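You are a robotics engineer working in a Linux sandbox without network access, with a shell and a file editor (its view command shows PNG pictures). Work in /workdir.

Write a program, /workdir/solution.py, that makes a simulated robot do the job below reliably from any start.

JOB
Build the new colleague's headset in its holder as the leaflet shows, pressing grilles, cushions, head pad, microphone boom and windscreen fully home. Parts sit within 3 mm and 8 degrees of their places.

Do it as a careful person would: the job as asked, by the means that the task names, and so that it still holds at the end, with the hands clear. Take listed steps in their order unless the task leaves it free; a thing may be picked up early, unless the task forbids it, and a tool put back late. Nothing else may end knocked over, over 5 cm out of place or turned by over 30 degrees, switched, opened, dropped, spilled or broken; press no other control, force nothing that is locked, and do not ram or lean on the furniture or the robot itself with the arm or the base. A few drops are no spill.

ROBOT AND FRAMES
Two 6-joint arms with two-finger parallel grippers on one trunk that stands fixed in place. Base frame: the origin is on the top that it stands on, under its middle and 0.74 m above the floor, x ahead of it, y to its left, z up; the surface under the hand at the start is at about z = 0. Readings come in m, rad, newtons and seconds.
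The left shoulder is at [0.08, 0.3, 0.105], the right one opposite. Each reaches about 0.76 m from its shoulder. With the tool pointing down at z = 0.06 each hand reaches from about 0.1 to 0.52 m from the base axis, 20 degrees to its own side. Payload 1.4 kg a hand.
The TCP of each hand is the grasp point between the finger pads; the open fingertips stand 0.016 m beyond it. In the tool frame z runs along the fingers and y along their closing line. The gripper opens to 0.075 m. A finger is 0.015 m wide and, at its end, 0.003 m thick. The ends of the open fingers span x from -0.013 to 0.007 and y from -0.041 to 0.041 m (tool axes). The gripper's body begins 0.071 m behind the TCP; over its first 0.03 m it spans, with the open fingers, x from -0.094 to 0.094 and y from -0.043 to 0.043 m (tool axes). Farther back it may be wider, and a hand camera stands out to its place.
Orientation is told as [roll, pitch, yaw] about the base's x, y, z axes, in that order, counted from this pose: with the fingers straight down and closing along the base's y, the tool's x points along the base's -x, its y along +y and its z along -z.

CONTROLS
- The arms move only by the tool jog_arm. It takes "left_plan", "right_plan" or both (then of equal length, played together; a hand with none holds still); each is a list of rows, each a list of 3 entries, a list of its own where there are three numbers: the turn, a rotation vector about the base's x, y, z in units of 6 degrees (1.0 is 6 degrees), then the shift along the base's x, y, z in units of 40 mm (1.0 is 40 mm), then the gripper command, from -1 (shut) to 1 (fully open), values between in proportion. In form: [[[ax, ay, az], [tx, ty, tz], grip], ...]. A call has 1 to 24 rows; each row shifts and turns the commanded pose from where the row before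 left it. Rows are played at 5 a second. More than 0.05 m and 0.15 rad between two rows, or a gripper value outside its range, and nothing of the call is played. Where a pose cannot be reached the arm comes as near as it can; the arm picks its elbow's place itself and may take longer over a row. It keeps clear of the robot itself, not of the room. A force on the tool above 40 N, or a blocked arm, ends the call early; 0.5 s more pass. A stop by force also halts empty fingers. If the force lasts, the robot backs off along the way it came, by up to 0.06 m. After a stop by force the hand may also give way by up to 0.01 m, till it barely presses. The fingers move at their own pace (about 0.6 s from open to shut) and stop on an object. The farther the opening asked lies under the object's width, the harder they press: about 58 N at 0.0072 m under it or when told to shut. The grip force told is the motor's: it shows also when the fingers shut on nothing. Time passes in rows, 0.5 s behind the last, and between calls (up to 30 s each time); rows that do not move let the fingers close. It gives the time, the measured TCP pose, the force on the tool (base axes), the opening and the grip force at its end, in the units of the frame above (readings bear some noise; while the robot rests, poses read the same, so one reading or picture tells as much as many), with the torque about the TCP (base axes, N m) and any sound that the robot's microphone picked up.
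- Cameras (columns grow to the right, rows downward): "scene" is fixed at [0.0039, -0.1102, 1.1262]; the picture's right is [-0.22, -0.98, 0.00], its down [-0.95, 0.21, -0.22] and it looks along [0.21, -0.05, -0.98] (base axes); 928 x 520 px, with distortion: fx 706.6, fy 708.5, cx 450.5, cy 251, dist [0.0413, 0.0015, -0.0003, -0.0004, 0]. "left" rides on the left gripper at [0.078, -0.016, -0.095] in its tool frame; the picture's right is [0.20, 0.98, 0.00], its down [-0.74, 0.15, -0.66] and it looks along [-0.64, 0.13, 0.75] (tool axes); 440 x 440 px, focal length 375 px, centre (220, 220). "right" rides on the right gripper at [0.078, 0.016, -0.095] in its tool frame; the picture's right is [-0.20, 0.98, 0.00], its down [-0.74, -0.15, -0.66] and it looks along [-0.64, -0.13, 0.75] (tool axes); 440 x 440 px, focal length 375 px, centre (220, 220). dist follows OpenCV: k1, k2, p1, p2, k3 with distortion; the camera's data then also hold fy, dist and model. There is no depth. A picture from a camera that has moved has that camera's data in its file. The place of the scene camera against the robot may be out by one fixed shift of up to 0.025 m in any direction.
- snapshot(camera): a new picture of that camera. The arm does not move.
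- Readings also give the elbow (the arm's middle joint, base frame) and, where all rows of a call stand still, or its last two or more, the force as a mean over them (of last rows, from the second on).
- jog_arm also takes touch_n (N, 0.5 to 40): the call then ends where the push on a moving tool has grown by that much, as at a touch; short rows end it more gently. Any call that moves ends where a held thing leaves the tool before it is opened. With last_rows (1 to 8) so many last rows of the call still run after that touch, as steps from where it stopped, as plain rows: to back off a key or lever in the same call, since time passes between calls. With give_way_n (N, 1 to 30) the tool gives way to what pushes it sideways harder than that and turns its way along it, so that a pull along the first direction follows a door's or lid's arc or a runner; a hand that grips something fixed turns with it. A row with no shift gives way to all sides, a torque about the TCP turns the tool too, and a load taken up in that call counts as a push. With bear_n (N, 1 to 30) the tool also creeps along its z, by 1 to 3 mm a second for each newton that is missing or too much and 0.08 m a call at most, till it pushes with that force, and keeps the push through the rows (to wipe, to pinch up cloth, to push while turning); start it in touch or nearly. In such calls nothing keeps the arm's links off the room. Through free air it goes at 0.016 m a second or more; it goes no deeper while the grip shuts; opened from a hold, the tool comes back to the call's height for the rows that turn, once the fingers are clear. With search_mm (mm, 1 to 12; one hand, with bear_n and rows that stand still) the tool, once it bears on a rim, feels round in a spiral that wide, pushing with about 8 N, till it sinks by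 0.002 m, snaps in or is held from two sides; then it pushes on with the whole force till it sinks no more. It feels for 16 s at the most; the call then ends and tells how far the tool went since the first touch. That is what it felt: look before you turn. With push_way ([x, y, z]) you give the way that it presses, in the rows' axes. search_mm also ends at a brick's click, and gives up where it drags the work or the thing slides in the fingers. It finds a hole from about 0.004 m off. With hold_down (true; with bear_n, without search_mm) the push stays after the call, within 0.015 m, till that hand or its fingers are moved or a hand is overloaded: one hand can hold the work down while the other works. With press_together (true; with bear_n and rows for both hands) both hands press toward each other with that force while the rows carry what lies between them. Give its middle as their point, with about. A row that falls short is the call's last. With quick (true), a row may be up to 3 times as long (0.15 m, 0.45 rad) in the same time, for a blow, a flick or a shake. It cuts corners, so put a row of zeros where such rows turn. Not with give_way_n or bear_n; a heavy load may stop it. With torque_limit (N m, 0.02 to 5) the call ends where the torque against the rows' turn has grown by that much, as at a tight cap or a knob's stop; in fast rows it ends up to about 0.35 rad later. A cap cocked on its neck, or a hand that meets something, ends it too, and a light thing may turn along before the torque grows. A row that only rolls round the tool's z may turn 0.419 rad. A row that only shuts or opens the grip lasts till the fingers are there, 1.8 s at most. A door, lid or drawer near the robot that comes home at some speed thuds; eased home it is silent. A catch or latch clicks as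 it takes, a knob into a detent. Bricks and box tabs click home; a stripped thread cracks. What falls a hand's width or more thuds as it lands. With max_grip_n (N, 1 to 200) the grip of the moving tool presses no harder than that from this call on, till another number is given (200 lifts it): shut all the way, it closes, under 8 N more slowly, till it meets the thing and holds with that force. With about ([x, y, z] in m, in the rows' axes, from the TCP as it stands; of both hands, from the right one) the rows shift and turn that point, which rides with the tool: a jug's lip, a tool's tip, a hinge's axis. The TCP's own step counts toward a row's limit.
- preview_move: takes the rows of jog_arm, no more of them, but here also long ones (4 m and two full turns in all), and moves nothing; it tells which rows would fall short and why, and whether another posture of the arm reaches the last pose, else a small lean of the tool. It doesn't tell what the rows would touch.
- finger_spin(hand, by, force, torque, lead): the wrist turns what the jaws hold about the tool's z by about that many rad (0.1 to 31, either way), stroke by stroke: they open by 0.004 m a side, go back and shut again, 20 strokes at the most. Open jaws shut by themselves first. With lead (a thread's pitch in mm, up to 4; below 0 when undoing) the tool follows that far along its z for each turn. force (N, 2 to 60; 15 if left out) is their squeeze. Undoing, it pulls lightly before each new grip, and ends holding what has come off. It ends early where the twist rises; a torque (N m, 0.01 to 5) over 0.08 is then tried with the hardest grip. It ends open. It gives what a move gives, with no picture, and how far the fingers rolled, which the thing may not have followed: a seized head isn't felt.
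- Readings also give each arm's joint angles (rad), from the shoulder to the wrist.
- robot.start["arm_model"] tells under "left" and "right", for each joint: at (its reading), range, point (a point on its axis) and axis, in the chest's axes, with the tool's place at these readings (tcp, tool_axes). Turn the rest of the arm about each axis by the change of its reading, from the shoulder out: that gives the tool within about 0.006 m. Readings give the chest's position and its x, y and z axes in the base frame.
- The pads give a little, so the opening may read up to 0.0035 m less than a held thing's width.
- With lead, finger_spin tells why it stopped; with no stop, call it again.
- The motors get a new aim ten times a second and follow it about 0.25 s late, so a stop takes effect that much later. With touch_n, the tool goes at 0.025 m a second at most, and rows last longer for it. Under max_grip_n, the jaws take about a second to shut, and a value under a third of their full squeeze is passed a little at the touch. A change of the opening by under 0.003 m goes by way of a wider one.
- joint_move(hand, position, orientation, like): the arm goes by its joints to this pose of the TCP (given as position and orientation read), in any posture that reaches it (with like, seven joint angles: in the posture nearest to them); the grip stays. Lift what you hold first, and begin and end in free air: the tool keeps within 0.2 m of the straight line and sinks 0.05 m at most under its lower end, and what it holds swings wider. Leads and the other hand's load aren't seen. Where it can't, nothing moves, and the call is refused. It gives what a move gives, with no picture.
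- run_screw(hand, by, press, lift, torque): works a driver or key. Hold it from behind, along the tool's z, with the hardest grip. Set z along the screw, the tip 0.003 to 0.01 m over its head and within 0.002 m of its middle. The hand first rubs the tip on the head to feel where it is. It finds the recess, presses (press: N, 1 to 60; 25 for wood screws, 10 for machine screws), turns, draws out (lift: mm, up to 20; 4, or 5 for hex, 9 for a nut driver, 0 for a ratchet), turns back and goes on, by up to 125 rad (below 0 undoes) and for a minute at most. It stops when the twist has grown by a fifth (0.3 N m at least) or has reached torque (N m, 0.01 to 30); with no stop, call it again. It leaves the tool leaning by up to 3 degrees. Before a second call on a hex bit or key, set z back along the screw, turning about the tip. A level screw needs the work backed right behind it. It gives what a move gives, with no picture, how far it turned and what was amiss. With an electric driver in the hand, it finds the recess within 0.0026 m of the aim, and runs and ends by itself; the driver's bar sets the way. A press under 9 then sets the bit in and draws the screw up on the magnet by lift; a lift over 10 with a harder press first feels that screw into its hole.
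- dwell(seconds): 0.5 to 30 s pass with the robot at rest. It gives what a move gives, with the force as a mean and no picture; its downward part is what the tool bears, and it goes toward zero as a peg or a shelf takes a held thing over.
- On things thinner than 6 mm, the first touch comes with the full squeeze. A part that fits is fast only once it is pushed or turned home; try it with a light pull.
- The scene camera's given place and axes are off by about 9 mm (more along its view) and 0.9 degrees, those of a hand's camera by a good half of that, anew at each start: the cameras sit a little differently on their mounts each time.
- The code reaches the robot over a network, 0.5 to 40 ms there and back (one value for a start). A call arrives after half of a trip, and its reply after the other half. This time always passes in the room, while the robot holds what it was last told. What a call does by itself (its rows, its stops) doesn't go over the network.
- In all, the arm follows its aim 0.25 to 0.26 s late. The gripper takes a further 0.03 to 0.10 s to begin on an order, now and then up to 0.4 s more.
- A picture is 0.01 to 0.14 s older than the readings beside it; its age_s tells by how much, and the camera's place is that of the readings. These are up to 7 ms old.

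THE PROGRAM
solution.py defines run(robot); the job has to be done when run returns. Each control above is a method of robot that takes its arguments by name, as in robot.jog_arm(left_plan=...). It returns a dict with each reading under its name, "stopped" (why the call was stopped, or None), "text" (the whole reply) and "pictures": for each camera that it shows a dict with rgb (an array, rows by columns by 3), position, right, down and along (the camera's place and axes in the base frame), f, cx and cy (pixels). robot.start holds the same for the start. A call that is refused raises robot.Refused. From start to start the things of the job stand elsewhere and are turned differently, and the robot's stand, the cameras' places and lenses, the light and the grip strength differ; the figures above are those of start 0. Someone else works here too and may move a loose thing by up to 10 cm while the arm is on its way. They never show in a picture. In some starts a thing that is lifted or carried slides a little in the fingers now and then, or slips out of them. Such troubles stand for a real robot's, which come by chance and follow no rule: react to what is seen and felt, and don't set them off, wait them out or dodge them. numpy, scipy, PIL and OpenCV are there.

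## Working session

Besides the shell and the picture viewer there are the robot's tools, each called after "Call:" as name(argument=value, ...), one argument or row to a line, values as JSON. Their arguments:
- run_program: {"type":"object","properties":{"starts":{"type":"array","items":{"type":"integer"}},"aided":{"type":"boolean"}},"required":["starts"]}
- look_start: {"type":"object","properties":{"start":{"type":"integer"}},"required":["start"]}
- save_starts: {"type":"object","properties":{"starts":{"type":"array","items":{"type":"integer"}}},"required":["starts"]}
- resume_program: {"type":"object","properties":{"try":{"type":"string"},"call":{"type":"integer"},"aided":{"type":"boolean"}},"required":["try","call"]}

Start 0 reads:
t: 0.0
left_position: [0.3976, 0.2959, 0.1194]
left_orientation: [-0.005, 0.012, 0.0]
left_ft_force: [0.3, 0.7, -0.1]
left_wrist_torque: [-0.04, -0.01, -0.02]
left_gripper_width: 0.075
left_gripper_force: 0.0
left_joint angles: [0.009, 0.442, 0.0, 1.307, 1.405, 1.566, 0.007]
left_elbow: [0.1928, 0.299, 0.344]
right_position: [0.3971, -0.2957, 0.1221]
right_orientation: [0.007, 0.025, 0.0]
right_ft_force: [-0.1, 0.6, -0.5]
right_wrist_torque: [0.02, -0.02, 0.0]
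right_gripper_width: 0.075
right_gripper_force: 0.0
right_joint angles: [0.009, 0.452, 0.0, 1.283, 1.431, 1.564, 0.009]
right_elbow: [0.1951, -0.299, 0.3419]
chest position: [0.0, -0.0, 0.1051]
chest axes: [[1.0, 0.0, 0.0], [0.0, 1.0, 0.0], [0.0, 0.0, 1.0]]
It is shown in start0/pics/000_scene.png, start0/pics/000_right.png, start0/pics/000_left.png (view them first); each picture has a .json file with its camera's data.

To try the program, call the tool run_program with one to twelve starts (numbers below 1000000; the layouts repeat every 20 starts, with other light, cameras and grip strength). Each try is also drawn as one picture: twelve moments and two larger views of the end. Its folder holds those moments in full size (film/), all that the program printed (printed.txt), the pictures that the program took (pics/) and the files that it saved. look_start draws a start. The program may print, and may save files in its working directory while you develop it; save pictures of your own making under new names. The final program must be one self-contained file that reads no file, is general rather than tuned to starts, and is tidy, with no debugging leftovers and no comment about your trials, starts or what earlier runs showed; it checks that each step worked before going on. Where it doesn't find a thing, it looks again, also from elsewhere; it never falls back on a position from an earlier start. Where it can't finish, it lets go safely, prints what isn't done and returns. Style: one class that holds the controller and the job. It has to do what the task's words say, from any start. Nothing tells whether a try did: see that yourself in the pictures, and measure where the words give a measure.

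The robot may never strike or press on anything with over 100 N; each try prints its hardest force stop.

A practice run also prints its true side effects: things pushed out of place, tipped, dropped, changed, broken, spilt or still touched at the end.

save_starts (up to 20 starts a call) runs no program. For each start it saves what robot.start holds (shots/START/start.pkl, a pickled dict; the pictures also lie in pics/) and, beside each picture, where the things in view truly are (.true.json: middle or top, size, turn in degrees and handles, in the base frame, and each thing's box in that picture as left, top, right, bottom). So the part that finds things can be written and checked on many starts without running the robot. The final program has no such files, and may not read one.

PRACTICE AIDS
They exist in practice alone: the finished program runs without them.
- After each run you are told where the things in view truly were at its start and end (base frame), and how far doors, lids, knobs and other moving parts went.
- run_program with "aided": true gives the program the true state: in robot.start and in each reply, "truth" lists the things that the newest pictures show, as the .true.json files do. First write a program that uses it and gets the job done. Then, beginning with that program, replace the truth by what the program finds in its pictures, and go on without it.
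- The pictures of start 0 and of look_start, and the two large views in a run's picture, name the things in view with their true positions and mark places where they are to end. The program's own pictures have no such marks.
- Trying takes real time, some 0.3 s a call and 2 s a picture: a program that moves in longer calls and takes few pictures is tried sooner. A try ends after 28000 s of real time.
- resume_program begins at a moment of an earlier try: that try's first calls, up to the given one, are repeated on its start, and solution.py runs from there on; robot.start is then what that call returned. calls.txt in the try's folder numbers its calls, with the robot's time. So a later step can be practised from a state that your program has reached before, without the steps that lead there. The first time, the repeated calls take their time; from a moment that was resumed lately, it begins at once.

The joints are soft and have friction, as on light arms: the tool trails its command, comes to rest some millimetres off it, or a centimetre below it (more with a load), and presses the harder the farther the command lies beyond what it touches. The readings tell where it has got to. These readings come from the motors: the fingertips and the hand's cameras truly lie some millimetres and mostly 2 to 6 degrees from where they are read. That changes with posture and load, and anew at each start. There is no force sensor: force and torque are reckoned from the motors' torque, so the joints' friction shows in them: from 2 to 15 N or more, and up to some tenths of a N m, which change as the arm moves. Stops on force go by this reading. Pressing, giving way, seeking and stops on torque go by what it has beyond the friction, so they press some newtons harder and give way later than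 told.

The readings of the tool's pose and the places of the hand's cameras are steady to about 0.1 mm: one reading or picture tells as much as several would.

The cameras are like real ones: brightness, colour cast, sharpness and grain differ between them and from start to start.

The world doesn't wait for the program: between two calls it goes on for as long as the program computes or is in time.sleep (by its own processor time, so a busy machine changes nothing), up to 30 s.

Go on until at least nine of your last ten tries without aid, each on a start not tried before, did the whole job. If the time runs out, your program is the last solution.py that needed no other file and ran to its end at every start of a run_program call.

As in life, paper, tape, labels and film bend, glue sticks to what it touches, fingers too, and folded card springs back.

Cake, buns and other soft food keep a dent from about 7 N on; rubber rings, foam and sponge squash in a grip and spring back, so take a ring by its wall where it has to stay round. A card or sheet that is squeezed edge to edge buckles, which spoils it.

```bash
cd /workdir; ls -laR . | head -50; for f in start0/pics/*.json; do echo $f; cat $f; echo; done; nproc; free -g; python3 -V; pip list 2>/dev/null
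```

```text
.:
total 16
drwxr-xr-x  4 agent agent 4096 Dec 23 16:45 .
drwxr-xr-x 22 root  root  4096 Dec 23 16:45 ..
drwxr-xr-x  2 agent agent 4096 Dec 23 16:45 pics
drwxr-xr-x  3 agent agent 4096 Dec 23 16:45 start0

./pics:
total 8
drwxr-xr-x 2 agent agent 4096 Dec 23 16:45 .
drwxr-xr-x 4 agent agent 4096 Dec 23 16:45 ..

./start0:
total 12
drwxr-xr-x 3 agent agent 4096 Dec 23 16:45 .
drwxr-xr-x 4 agent agent 4096 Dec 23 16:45 ..
drwxr-xr-x 2 agent agent 4096 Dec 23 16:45 pics

./start0/pics:
total 1212
drwxr-xr-x 2 agent agent   4096 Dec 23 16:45 .
drwxr-xr-x 3 agent agent   4096 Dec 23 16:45 ..
-rw-r--r-- 1 agent agent    196 Jan  1  1970 000_left.json
-rw-r--r-- 1 agent agent 285883 Jan  1  1970 000_left.png
-rw-r--r-- 1 agent agent    197 Jan  1  1970 000_right.json
-rw-r--r-- 1 agent agent 262082 Jan  1  1970 000_right.png
-rw-r--r-- 1 agent agent    278 Jan  1  1970 000_scene.json
-rw-r--r-- 1 agent agent 671725 Jan  1  1970 000_scene.png
start0/pics/000_left.json
{"position": [0.3212, 0.2798, 0.217], "right": [-0.2031, 0.9791, -0.0028], "down": [0.7477, 0.1569, 0.6452], "along": [0.6322, 0.129, -0.764], "f": 375.4, "cx": 220.0, "cy": 220.0, "age_s": 0.036}
start0/pics/000_right.json
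{"position": [0.3243, -0.2801, 0.2189], "right": [0.202, 0.9794, 0.0017], "down": [0.7557, -0.157, 0.6358], "along": [0.623, -0.1272, -0.7718], "f": 375.4, "cx": 220.0, "cy": 220.0, "age_s": 0.028}
start0/pics/000_scene.json
{"position": [0.0039, -0.1102, 1.1262], "right": [-0.2188, -0.9758, 0.0], "down": [-0.9524, 0.2135, -0.2177], "along": [0.2125, -0.0476, -0.976], "f": 706.6, "cx": 450.5, "cy": 251.0, "fy": 708.5, "dist": [0.0413, 0.0015, -0.0003, -0.0004, 0], "model": "radial", "age_s": 0.039}
2
               total        used        free      shared  buff/cache   available
Mem:               3           0           3           0           0           3
Swap:              0           0           0
Python 3.13.15
```

View /workdir/start0/pics/000_scene.png

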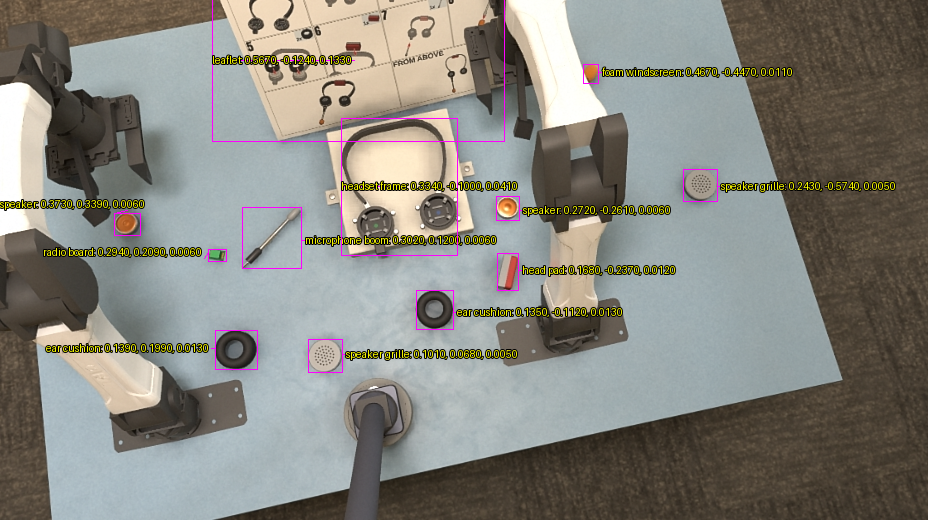

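View /workdir/start0/pics/000_right.png

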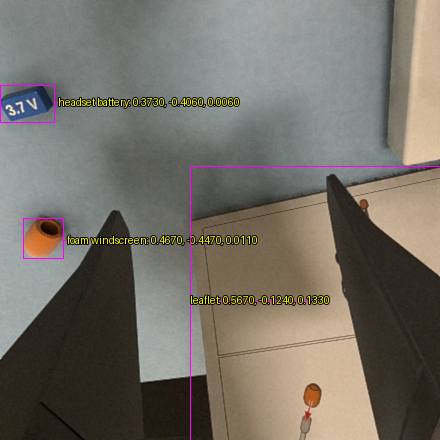

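View /workdir/start0/pics/000_left.png

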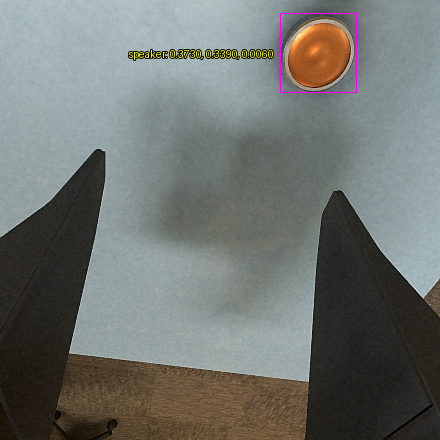

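Call:
save_starts(
  starts=[0,1,2,3,4,5,6,7,8,9,10,11,12,13,14,15,16,17,18,19],
)

```text
shots/0: start.pkl, pics/000_scene.true.json, pics/000_right.true.json, pics/000_left.true.json
shots/1: start.pkl, pics/000_scene.true.json, pics/000_right.true.json, pics/000_left.true.json
shots/2: start.pkl, pics/000_scene.true.json, pics/000_right.true.json, pics/000_left.true.json
shots/3: start.pkl, pics/000_scene.true.json, pics/000_right.true.json, pics/000_left.true.json
shots/4: start.pkl, pics/000_scene.true.json, pics/000_right.true.json, pics/000_left.true.json
shots/5: start.pkl, pics/000_scene.true.json, pics/000_right.true.json, pics/000_left.true.json
shots/6: start.pkl, pics/000_scene.true.json, pics/000_right.true.json, pics/000_left.true.json
shots/7: start.pkl, pics/000_scene.true.json, pics/000_right.true.json, pics/000_left.true.json
shots/8: start.pkl, pics/000_scene.true.json, pics/000_right.true.json, pics/000_left.true.json
shots/9: start.pkl, pics/000_scene.true.json, pics/000_right.true.json, pics/000_left.true.json
shots/10: start.pkl, pics/000_scene.true.json, pics/000_right.true.json, pics/000_left.true.json
shots/11: start.pkl, pics/000_scene.true.json, pics/000_right.true.json, pics/000_left.true.json
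shots/12: start.pkl, pics/000_scene.true.json, pics/000_right.true.json, pics/000_left.true.json
shots/13: start.pkl, pics/000_scene.true.json, pics/000_right.true.json, pics/000_left.true.json
shots/14: start.pkl, pics/000_scene.true.json, pics/000_right.true.json, pics/000_left.true.json
shots/15: start.pkl, pics/000_scene.true.json, pics/000_right.true.json, pics/000_left.true.json
shots/16: start.pkl, pics/000_scene.true.json, pics/000_right.true.json, pics/000_left.true.json
shots/17: start.pkl, pics/000_scene.true.json, pics/000_right.true.json, pics/000_left.true.json
shots/18: start.pkl, pics/000_scene.true.json, pics/000_right.true.json, pics/000_left.true.json
shots/19: start.pkl, pics/000_scene.true.json, pics/000_right.true.json, pics/000_left.true.json
```

Call:
look_start(
  start=1,
)

```text
t: 0.0
left_position: [0.3943, 0.2959, 0.1159]
left_orientation: [-0.007, 0.028, 0.002]
left_ft_force: [0.6, 0.9, -0.6]
left_wrist_torque: [-0.01, -0.03, 0.02]
left_gripper_width: 0.075
left_gripper_force: 0.1
left_joint angles: [0.007, 0.442, 0.0, 1.325, 1.401, 1.564, 0.01]
left_elbow: [0.1929, 0.299, 0.344]
right_position: [0.3979, -0.2968, 0.1206]
right_orientation: [0.003, 0.024, -0.005]
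right_ft_force: [-0.4, 0.5, -0.3]
right_wrist_torque: [0.03, 0.02, -0.01]
right_gripper_width: 0.075
right_gripper_force: 0.0
right_joint angles: [0.007, 0.456, 0.0, 1.285, 1.426, 1.567, 0.01]
right_elbow: [0.1958, -0.2991, 0.342]
chest position: [0.0, 0.0, 0.1051]
chest axes: [[1.0, 0.0, 0.0], [0.0, 1.0, 0.0], [0.0, 0.0, 1.0]]
pictures: runs/002_start1/pics/000_scene.png, runs/002_start1/pics/000_right.png, runs/002_start1/pics/000_left.png
```

```bash
cd /workdir; ls -R shots/0 runs; cat shots/0/pics/000_scene.true.json; echo; cat shots/0/pics/000_right.true.json; echo; python3 -c "
import pickle
s=pickle.load(open('shots/0/start.pkl','rb'))
for k,v in s.items():
    if k=='pictures':
        for c,p in v.items(): print(c,{a:(b if a!='rgb' else b.shape) for a,b in p.items()})
    else: print(k,repr(v))
"; python3 -c "
import numpy, scipy, cv2, PIL
print(numpy.__version__, scipy.__version__, cv2.__version__, PIL.__version__)
import importlib
for m in ['matplotlib','sklearn','torch','skimage','mujoco','numba']:
    try:
        importlib.import_module(m); print(m,'ok')
    except Exception as e: print(m,'no')
"; which gcc g++ cc
```

```text
runs:
002_start1

runs/002_start1:
pics

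runs/002_start1/pics:
000_left.json
000_left.png
000_right.json
000_right.png
000_scene.json
000_scene.png

shots/0:
pics
start.pkl

shots/0/pics:
000_left.json
000_left.png
000_left.true.json
000_right.json
000_right.png
000_right.true.json
000_scene.json
000_scene.png
000_scene.true.json
{"time_s": 0.0, "things": [{"name": "radio board", "centre": [0.294, 0.209, 0.006], "size": [0.024, 0.016, 0.011], "yaw": 70.0, "tilt": 0, "foot_top_z": [0.0, 0.011], "box": [208, 249, 226, 261]}, {"name": "headset battery", "centre": [0.373, -0.406, 0.006], "size": [0.025, 0.013, 0.011], "yaw": 91.0, "tilt": 0, "foot_top_z": [0.0, 0.011]}, {"name": "speaker", "centre": [0.373, 0.339, 0.006], "size": [0.036, 0.036, 0.011], "yaw": 99.0, "tilt": 0, "foot_top_z": [0.0, 0.011], "box": [114, 213, 140, 235]}, {"name": "speaker", "centre": [0.272, -0.261, 0.006], "size": [0.036, 0.036, 0.011], "yaw": 34.0, "tilt": 0, "foot_top_z": [0.0, 0.011], "box": [496, 196, 519, 220]}, {"name": "speaker grille", "centre": [0.101, 0.068, 0.005], "size": [0.051, 0.051, 0.01], "yaw": 65.0, "tilt": 0, "foot_top_z": [0.0, 0.01], "box": [308, 339, 342, 372]}, {"name": "ear cushion", "centre": [0.139, 0.199, 0.013], "size": [0.058, 0.058, 0.026], "yaw": -45.0, "tilt": 0, "foot_top_z": [0.0, 0.026], "box": [215, 330, 257, 369]}, {"name": "speaker grille", "centre": [0.243, -0.574, 0.005], "size": [0.051, 0.051, 0.01], "yaw": -105.0, "tilt": 0, "foot_top_z": [0.0, 0.01], "box": [683, 169, 717, 201]}, {"name": "ear cushion", "centre": [0.135, -0.112, 0.013], "size": [0.058, 0.058, 0.026], "yaw": -117.0, "tilt": 0, "foot_top_z": [0.0, 0.026], "box": [416, 290, 453, 329]}, {"name": "head pad", "centre": [0.168, -0.237, 0.012], "size": [0.052, 0.023, 0.024], "yaw": -25.0, "tilt": 0, "foot_top_z": [0.0, 0.024], "box":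 [497, 253, 518, 290]}, {"name": "microphone boom", "centre": [0.302, 0.12, 0.006], "size": [0.012, 0.012, 0.129], "yaw": 36.0, "tilt": 90, "foot_top_z": [-0.002, 0.013], "box": [242, 207, 301, 268]}, {"name": "foam windscreen", "centre": [0.467, -0.447, 0.011], "size": [0.023, 0.023, 0.03], "yaw": 38.0, "tilt": 90, "foot_top_z": [-0.004, 0.026], "box": [583, 64, 598, 83]}, {"name": "headset frame", "centre": [0.334, -0.1, 0.041], "size": [0.165, 0.202, 0.022], "yaw": -90.0, "tilt": 0, "foot_top_z": [0.03, 0.052], "box": [341, 118, 457, 255]}, {"name": "leaflet", "centre": [0.567, -0.124, 0.133], "size": [0.42, 0.193, 0.265], "yaw": -88.0, "tilt": 0, "foot_top_z": [0.0, 0.265], "box": [212, -20, 504, 141]}]}
{"time_s": 0.0, "things": [{"name": "radio board", "centre": [0.294, 0.209, 0.006], "size": [0.024, 0.016, 0.011], "yaw": 70.0, "tilt": 0, "foot_top_z": [0.0, 0.011]}, {"name": "headset battery", "centre": [0.373, -0.406, 0.006], "size": [0.025, 0.013, 0.011], "yaw": 91.0, "tilt": 0, "foot_top_z": [0.0, 0.011], "box": [0, 85, 54, 122]}, {"name": "speaker", "centre": [0.373, 0.339, 0.006], "size": [0.036, 0.036, 0.011], "yaw": 99.0, "tilt": 0, "foot_top_z": [0.0, 0.011]}, {"name": "speaker", "centre": [0.272, -0.261, 0.006], "size": [0.036, 0.036, 0.011], "yaw": 34.0, "tilt": 0, "foot_top_z": [0.0, 0.011]}, {"name": "speaker grille", "centre": [0.101, 0.068, 0.005], "size": [0.051, 0.051, 0.01], "yaw": 65.0, "tilt": 0, "foot_top_z": [0.0, 0.01]}, {"name": "ear cushion", "centre": [0.139, 0.199, 0.013], "size": [0.058, 0.058, 0.026], "yaw": -45.0, "tilt": 0, "foot_top_z": [0.0, 0.026]}, {"name": "speaker grille", "centre": [0.243, -0.574, 0.005], "size": [0.051, 0.051, 0.01], "yaw": -105.0, "tilt": 0, "foot_top_z": [0.0, 0.01]}, {"name": "ear cushion", "centre": [0.135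, -0.112, 0.013], "size": [0.058, 0.058, 0.026], "yaw": -117.0, "tilt": 0, "foot_top_z": [0.0, 0.026]}, {"name": "head pad", "centre": [0.168, -0.237, 0.012], "size": [0.052, 0.023, 0.024], "yaw": -25.0, "tilt": 0, "foot_top_z": [0.0, 0.024]}, {"name": "microphone boom", "centre": [0.302, 0.12, 0.006], "size": [0.012, 0.012, 0.129], "yaw": 36.0, "tilt": 90, "foot_top_z": [-0.002, 0.013]}, {"name": "foam windscreen", "centre": [0.467, -0.447, 0.011], "size": [0.023, 0.023, 0.03], "yaw": 38.0, "tilt": 90, "foot_top_z": [-0.004, 0.026], "box": [23, 218, 63, 258]}, {"name": "headset frame", "centre": [0.334, -0.1, 0.041], "size": [0.165, 0.202, 0.022], "yaw": -90.0, "tilt": 0, "foot_top_z": [0.03, 0.052]}, {"name": "leaflet", "centre": [0.567, -0.124, 0.133], "size": [0.42, 0.193, 0.265], "yaw": -88.0, "tilt": 0, "foot_top_z": [0.0, 0.265], "box": [190, 166, 440, 440]}]}
stopped None
text 't: 0.0\nleft_position: [0.3976, 0.2959, 0.1194]\nleft_orientation: [-0.005, 0.012, 0.0]\nleft_ft_force: [0.3, 0.7, -0.1]\nleft_wrist_torque: [-0.04, -0.01, -0.02]\nleft_gripper_width: 0.075\nleft_gripper_force: 0.0\nleft_joint angles: [0.009, 0.442, 0.0, 1.307, 1.405, 1.566, 0.007]\nleft_elbow: [0.1928, 0.299, 0.344]\nright_position: [0.3971, -0.2957, 0.1221]\nright_orientation: [0.007, 0.025, 0.0]\nright_ft_force: [-0.1, 0.6, -0.5]\nright_wrist_torque: [0.02, -0.02, 0.0]\nright_gripper_width: 0.075\nright_gripper_force: 0.0\nright_joint angles: [0.009, 0.452, 0.0, 1.283, 1.431, 1.564, 0.009]\nright_elbow: [0.1951, -0.299, 0.3419]\nchest position: [0.0, -0.0, 0.1051]\nchest axes: [[1.0, 0.0, 0.0], [0.0, 1.0, 0.0], [0.0, 0.0, 1.0]]'
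t 0.0
left_position [0.3976, 0.2959, 0.1194]
left_orientation [-0.005, 0.012, 0.0]
left_ft_force [0.3, 0.7, -0.1]
left_wrist_torque [-0.04, -0.01, -0.02]
left_gripper_width 0.075
left_gripper_force 0.0
left_joint angles [0.009, 0.442, 0.0, 1.307, 1.405, 1.566, 0.007]
left_elbow [0.1928, 0.299, 0.344]
right_position [0.3971, -0.2957, 0.1221]
right_orientation [0.007, 0.025, 0.0]
right_ft_force [-0.1, 0.6, -0.5]
right_wrist_torque [0.02, -0.02, 0.0]
right_gripper_width 0.075
right_gripper_force 0.0
right_joint angles [0.009, 0.452, 0.0, 1.283, 1.431, 1.564, 0.009]
right_elbow [0.1951, -0.299, 0.3419]
chest position [0.0, -0.0, 0.1051]
chest axes [[1.0, 0.0, 0.0], [0.0, 1.0, 0.0], [0.0, 0.0, 1.0]]
scene {'position': array([ 0.0039, -0.1102,  1.1262]), 'right': array([-0.2188, -0.9758,  0.    ]), 'down': array([-0.9524,  0.2135, -0.2177]), 'along': array([ 0.2125, -0.0476, -0.976 ]), 'f': 706.6, 'cx': 450.5, 'cy': 251.0, 'fy': 708.5, 'dist': array([ 0.0413,  0.0015, -0.0003, -0.0004,  0.    ]), 'model': 'radial', 'age_s': 0.039, 'rgb': (520, 928, 3)}
right {'position': array([ 0.3243, -0.2801,  0.2189]), 'right': array([0.202 , 0.9794, 0.0017]), 'down': array([ 0.7557, -0.157 ,  0.6358]), 'along': array([ 0.623 , -0.1272, -0.7718]), 'f': 375.4, 'cx': 220.0, 'cy': 220.0, 'age_s': 0.028, 'rgb': (440, 440, 3)}
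left {'position': array([0.3212, 0.2798, 0.217 ]), 'right': array([-0.2031,  0.9791, -0.0028]), 'down': array([0.7477, 0.1569, 0.6452]), 'along': array([ 0.6322,  0.129 , -0.764 ]), 'f': 375.4, 'cx': 220.0, 'cy': 220.0, 'age_s': 0.036, 'rgb': (440, 440, 3)}
arm_model {'left': {'at': [0.00838, 0.44174, 0.0, 1.30708, 1.40569, 1.56504, 0.00768], 'range': [[-2.58309, 3.01942], [-1.53589, 2.05949], [0.0, 0.0], [0.03491, 3.05433], [-1.53589, 1.53589], [0.03491, 3.10669], [-2.05949, 2.05949]], 'point': [[0.06, 0.3, -0.0409], [0.08, 0.2998, 0.0], [0.08, 0.2998, 0.0], [0.1929, 0.2989, 0.2387], [0.4446, 0.2968, 0.2543], [0.4831, 0.2965, 0.1798], [0.4432, 0.2966, 0.1451]], 'axis': [[0.0, 0.0, -1.0], [0.0084, 1.0, 0.0], [0.0, 0.0, 0.0], [0.0084, 1.0, 0.0], [0.0084, 1.0, 0.0], [0.9999, -0.0084, -0.013], [0.0131, 0.0056, 0.9999]], 'slides': [False, False, False, False, False, False, False], 'tcp': [0.3975, 0.2959, 0.0146], 'tool_axes': [[-0.9999, 0.0007, 0.0131], [0.0006, 1.0, -0.0056], [-0.0131, -0.0056, -0.9999]]}, 'right': {'at': [0.0082, 0.45256, 0.0, 1.28334, 1.43047, 1.56364, 0.00803], 'range': [[-2.58309, 3.01942], [-1.53589, 2.05949], [0.0, 0.0], [0.03491, 3.05433], [-1.53589, 1.53589], [0.03491, 3.10669], [-2.05949, 2.05949]], 'point': [[0.06, -0.3, -0.0409], [0.08, -0.2998, 0.0], [0.08, -0.2998, 0.0], [0.1955, -0.2989, 0.2374], [0.447, -0.2968, 0.2563], [0.4846, -0.2965, 0.1814], [0.4443, -0.2966, 0.1471]], 'axis': [[0.0, 0.0, 1.0], [-0.0083, 1.0, 0.0], [0.0, 0.0, 0.0], [-0.0083, 1.0, 0.0], [-0.0083, 1.0, 0.0], [-0.9997, -0.0083, 0.0248], [-0.0249, 0.007, -0.9997]], 'slides': [False, False, False, False, False, False, False], 'tcp': [0.397, -0.2957, 0.0172], 'tool_axes': [[-0.9997, -0.0002, 0.0249], [0.0, 1.0, 0.007], [-0.0249, 0.007, -0.9997]]}}
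2.3.5 1.16.1 4.12.0 12.3.0
matplotlib no
sklearn no
torch no
skimage no
mujoco ok
numba nowhich: no gcc in (/usr/local/sbin:/usr/local/bin:/usr/sbin:/usr/bin:/sbin:/bin)
which: no g++ in (/usr/local/sbin:/usr/local/bin:/usr/sbin:/usr/bin:/sbin:/bin)
which: no cc in (/usr/local/sbin:/usr/local/bin:/usr/sbin:/usr/bin:/sbin:/bin)
```

View /workdir/runs/002_start1/pics/000_scene.png

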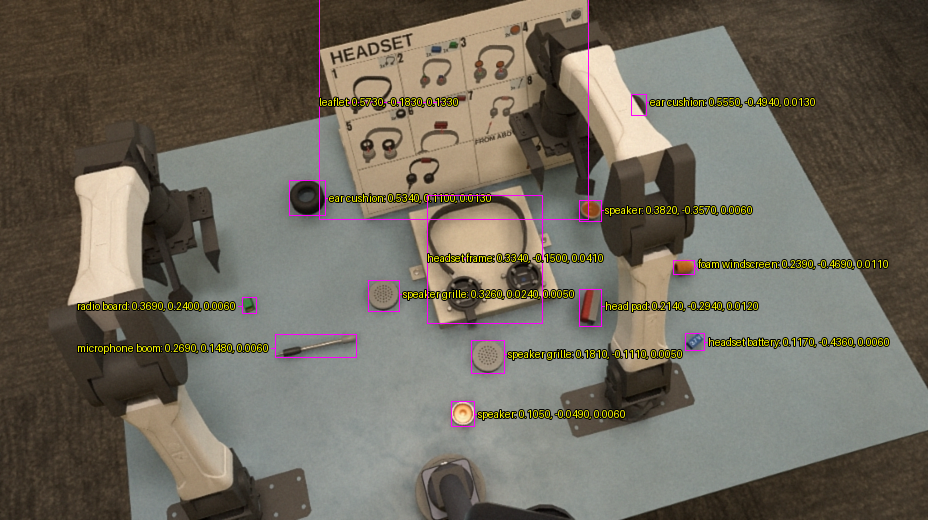

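```bash
cd /workdir; mkdir -p v; cat > tools.py <<'E'
import numpy as np, cv2, json, pickle
def montage(ims, cols, path, scale=1):
    ims=[cv2.resize(i,None,fx=scale,fy=scale,interpolation=cv2.INTER_CUBIC if scale>1 else cv2.INTER_AREA) if scale!=1 else i for i in ims]
    h=max(i.shape[0] for i in ims); w=max(i.shape[1] for i in ims)
    rows=(len(ims)+cols-1)//cols
    M=np.zeros((rows*h,cols*w,3),np.uint8)
    for k,i in enumerate(ims):
        M[(k//cols)*h:(k//cols)*h+i.shape[0],(k%cols)*w:(k%cols)*w+i.shape[1]]=i
    cv2.imwrite(path,M)
E
python3 -c "
from tools import *
for b in range(0,20,4):
    ims=[]
    for s in range(b,b+4):
        i=cv2.imread(f'shots/{s}/pics/000_scene.png'); cv2.putText(i,str(s),(5,25),0,1,(0,255,255),2); ims.append(i)
    montage(ims,2,f'v/sc{b}.png')
for s in range(20):
    t=json.load(open(f'shots/{s}/pics/000_scene.true.json'))['things']
    print(s, ' | '.join('%s %.3f %.3f y%d t%d'%(x['name'].split()[-1][:5],x['centre'][0],x['centre'][1],x['yaw'],x['tilt']) for x in t))
"
```

```text
0 board 0.294 0.209 y70 t0 | batte 0.373 -0.406 y91 t0 | speak 0.373 0.339 y99 t0 | speak 0.272 -0.261 y34 t0 | grill 0.101 0.068 y65 t0 | cushi 0.139 0.199 y-45 t0 | grill 0.243 -0.574 y-105 t0 | cushi 0.135 -0.112 y-117 t0 | pad 0.168 -0.237 y-25 t0 | boom 0.302 0.120 y36 t90 | winds 0.467 -0.447 y38 t90 | frame 0.334 -0.100 y-90 t0 | leafl 0.567 -0.124 y-88 t0
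1 board 0.369 0.240 y-172 t0 | batte 0.117 -0.436 y-67 t0 | speak 0.105 -0.049 y-25 t0 | speak 0.382 -0.357 y-172 t0 | grill 0.326 0.024 y168 t0 | cushi 0.534 0.110 y172 t0 | grill 0.181 -0.111 y-117 t0 | cushi 0.555 -0.494 y-7 t0 | pad 0.214 -0.294 y150 t0 | boom 0.269 0.148 y-2 t90 | winds 0.239 -0.469 y-7 t90 | frame 0.334 -0.150 y-90 t0 | leafl 0.573 -0.183 y-88 t0
2 board 0.455 0.187 y-35 t0 | batte 0.392 -0.280 y0 t0 | speak 0.310 0.039 y45 t0 | speak 0.083 -0.499 y-40 t0 | grill 0.440 0.078 y-23 t0 | cushi 0.181 0.213 y101 t0 | grill 0.159 -0.099 y78 t0 | cushi 0.314 -0.351 y-40 t0 | pad 0.262 -0.572 y-179 t0 | boom 0.291 0.220 y26 t90 | winds 0.411 -0.539 y0 t90 | leafl 0.573 -0.284 y-91 t0 | frame 0.334 -0.150 y-90 t0
3 board 0.293 0.061 y81 t0 | batte 0.220 -0.308 y-114 t0 | speak 0.201 0.016 y159 t0 | speak 0.624 -0.327 y98 t0 | grill 0.225 -0.212 y-178 t0 | cushi 0.287 0.214 y-88 t0 | grill 0.274 -0.344 y-103 t0 | cushi 0.566 -0.244 y-96 t0 | pad 0.462 -0.276 y-79 t0 | boom 0.099 0.110 y72 t90 | winds 0.719 -0.221 y6 t90 | frame 0.378 -0.117 y-45 t0 | leafl 0.565 0.043 y-44 t0
4 board 0.117 0.174 y-33 t0 | batte 0.133 -0.356 y68 t0 | speak 0.214 0.065 y-63 t0 | speak 0.248 -0.306 y33 t0 | grill 0.353 0.169 y-104 t0 | cushi 0.100 -0.012 y13 t0 | grill 0.177 -0.182 y36 t0 | cushi 0.284 -0.510 y104 t0 | pad 0.401 -0.375 y122 t0 | boom 0.296 0.275 y-32 t90 | winds 0.253 -0.439 y3 t90 | frame 0.334 -0.100 y-90 t0 | leafl 0.589 -0.100 y-90 t0
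5 board 0.762 0.395 y-150 t0 | batte 0.132 0.162 y72 t0 | speak 0.787 0.318 y-172 t0 | speak 0.179 0.138 y33 t0 | grill 0.232 0.226 y148 t0 | cushi 0.433 0.346 y69 t0 | grill 0.194 0.043 y152 t0 | cushi -0.026 -0.135 y-147 t0 | pad 0.164 -0.054 y165 t0 | boom 0.604 0.237 y-37 t90 | winds 0.161 -0.229 y-70 t90 | frame 0.378 0.117 y-135 t0 | leafl 0.558 -0.063 y-135 t0
6 board 0.130 0.085 y103 t0 | batte 0.257 -0.301 y36 t0 | speak 0.105 -0.012 y19 t0 | speak 0.511 -0.257 y-102 t0 | grill 0.237 -0.207 y173 t0 | cushi 0.253 -0.007 y115 t0 | grill 0.328 -0.429 y121 t0 | cushi 0.448 -0.310 y-86 t0 | pad 0.654 -0.499 y-139 t0 | boom 0.252 0.233 y50 t90 | winds 0.650 -0.407 y43 t90 | leafl 0.529 0.063 y-42 t0 | frame 0.378 -0.117 y-45 t0
7 board 0.117 -0.179 y-170 t0 | batte 0.539 -0.532 y63 t0 | speak 0.136 0.036 y83 t0 | speak 0.581 -0.193 y90 t0 | cushi 0.248 0.035 y75 t0 | grill 0.449 -0.418 y-156 t0 | cushi 0.457 -0.283 y-120 t0 | pad 0.410 -0.333 y-32 t0 | boom 0.273 0.214 y11 t90 | winds 0.575 -0.411 y81 t90 | frame 0.378 -0.117 y-45 t0 | leafl 0.558 0.063 y-45 t0
8 batte 0.379 -0.530 y116 t0 | speak 0.017 0.108 y-12 t0 | speak 0.475 -0.317 y113 t0 | grill 0.195 -0.030 y68 t0 | cushi 0.215 0.070 y27 t0 | grill 0.346 -0.417 y-73 t0 | cushi 0.715 -0.195 y102 t0 | pad 0.544 -0.348 y139 t0 | boom 0.186 0.206 y31 t90 | winds 0.665 -0.284 y22 t90 | frame 0.378 -0.117 y-45 t0 | leafl 0.563 0.057 y-45 t0
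9 board 0.394 0.318 y-1 t0 | batte 0.036 0.097 y94 t0 | speak 0.440 0.486 y-149 t0 | speak 0.246 -0.111 y146 t0 | grill 0.622 0.554 y-89 t0 | cushi 0.552 0.162 y119 t0 | grill 0.298 -0.226 y33 t0 | cushi 0.144 0.059 y180 t0 | pad 0.167 0.213 y-159 t0 | boom 0.578 0.388 y-63 t90 | winds 0.188 -0.060 y-6 t90 | leafl 0.558 -0.063 y-135 t0 | frame 0.378 0.117 y-135 t0
10 board 0.242 0.011 y138 t0 | batte 0.183 -0.410 y93 t0 | speak 0.385 0.117 y131 t0 | speak 0.159 -0.266 y141 t0 | grill 0.140 0.214 y-69 t0 | cushi 0.483 0.177 y140 t0 | grill 0.135 -0.161 y-65 t0 | pad 0.084 -0.466 y132 t0 | boom 0.276 0.138 y10 t90 | winds 0.302 -0.466 y32 t90 | leafl 0.523 -0.147 y-94 t0 | frame 0.284 -0.150 y-90 t0
11 board 0.151 -0.116 y-143 t0 | batte 0.188 -0.300 y131 t0 | speak 0.303 -0.037 y48 t0 | speak 0.355 -0.425 y65 t0 | grill 0.250 0.177 y153 t0 | cushi 0.113 0.090 y57 t0 | grill 0.164 -0.593 y-121 t0 | cushi 0.237 -0.380 y-47 t0 | pad 0.267 -0.490 y121 t0 | boom 0.327 0.165 y9 t90 | winds 0.510 -0.503 y29 t90
12 board 0.136 -0.110 y172 t0 | batte 0.254 -0.339 y32 t0 | speak 0.247 0.148 y19 t0 | speak 0.401 -0.434 y97 t0 | grill 0.131 0.007 y-69 t0 | cushi 0.240 0.253 y7 t0 | grill 0.067 -0.498 y-116 t0 | cushi 0.291 -0.616 y-164 t0 | pad 0.205 -0.400 y-58 t0 | boom 0.466 0.106 y2 t90 | winds 0.443 -0.597 y-26 t90 | frame 0.334 -0.200 y-90 t0 | leafl 0.577 -0.204 y-88 t0
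13 board 0.123 0.167 y170 t0 | batte 0.290 -0.277 y115 t0 | speak 0.232 -0.185 y-106 t0 | speak 0.490 -0.293 y-8 t0 | grill 0.104 -0.091 y126 t0 | cushi 0.261 0.023 y-79 t0 | grill 0.379 -0.416 y-8 t0 | cushi 0.520 -0.556 y-25 t0 | pad 0.552 -0.432 y134 t0 | boom 0.086 0.090 y58 t90 | winds 0.676 -0.285 y84 t90 | frame 0.378 -0.117 y-45 t0 | leafl 0.489 0.102 y-45 t0
14 board 0.117 0.016 y38 t0 | batte 0.176 -0.152 y-87 t0 | speak 0.088 -0.053 y51 t0 | speak 0.686 -0.154 y-3 t0 | grill 0.233 0.213 y12 t0 | cushi 0.164 0.133 y56 t0 | grill 0.425 -0.243 y60 t0 | cushi 0.482 -0.155 y180 t0 | pad 0.134 -0.124 y-148 t0 | boom 0.058 0.132 y56 t90 | winds 0.536 -0.381 y82 t90 | frame 0.307 -0.046 y-45 t0 | leafl 0.536 0.066 y-47 t0
15 board 0.423 -0.006 y64 t0 | batte 0.209 -0.384 y75 t0 | speak 0.264 -0.027 y-60 t0 | speak 0.261 -0.481 y149 t0 | grill 0.168 -0.008 y-71 t0 | cushi 0.469 0.169 y4 t0 | grill 0.328 -0.688 y-48 t0 | cushi 0.394 -0.451 y-56 t0 | pad 0.318 -0.566 y-120 t0 | boom 0.344 0.110 y25 t90 | winds 0.457 -0.575 y-27 t90 | frame 0.334 -0.200 y-90 t0
16 board 0.158 -0.244 y-88 t0 | batte 0.200 -0.293 y-145 t0 | speak 0.289 0.229 y-23 t0 | speak 0.030 -0.471 y110 t0 | grill 0.214 0.165 y19 t0 | cushi 0.162 -0.037 y-17 t0 | grill 0.268 -0.427 y15 t0 | cushi 0.133 -0.619 y46 t0 | pad 0.462 -0.517 y-18 t0 | boom 0.256 0.035 y32 t90 | winds 0.403 -0.455 y9 t90
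17 board 0.299 0.155 y4 t0 | batte 0.302 -0.228 y123 t0 | speak 0.167 -0.093 y106 t0 | speak 0.564 -0.213 y143 t0 | grill 0.233 0.184 y78 t0 | cushi 0.252 0.077 y29 t0 | grill 0.457 -0.317 y-86 t0 | cushi 0.772 -0.278 y35 t0 | boom 0.170 0.011 y45 t90 | winds 0.660 -0.424 y37 t90 | frame 0.378 -0.117 y-45 t0 | leafl 0.558 0.063 y-45 t0
18 board 0.353 0.016 y128 t0 | batte 0.255 -0.457 y-43 t0 | speak 0.420 0.016 y30 t0 | speak 0.183 -0.363 y-168 t0 | grill 0.133 0.118 y-68 t0 | cushi 0.329 0.268 y176 t0 | grill 0.074 -0.479 y174 t0 | cushi 0.288 -0.648 y18 t0 | pad 0.209 -0.533 y-113 t0 | boom 0.255 -0.001 y0 t90 | winds 0.424 -0.605 y10 t90 | frame 0.334 -0.200 y-90 t0
19 board 0.146 0.231 y-84 t0 | batte 0.268 -0.460 y116 t0 | speak 0.270 0.141 y167 t0 | speak 0.498 -0.605 y105 t0 | grill 0.061 -0.160 y-114 t0 | cushi 0.237 -0.023 y179 t0 | grill 0.226 -0.599 y-33 t0 | cushi 0.124 -0.503 y43 t0 | pad 0.267 -0.392 y7 t0 | boom 0.388 0.092 y-3 t90 | winds 0.357 -0.466 y1 t90 | frame 0.284 -0.200 y-90 t0
```

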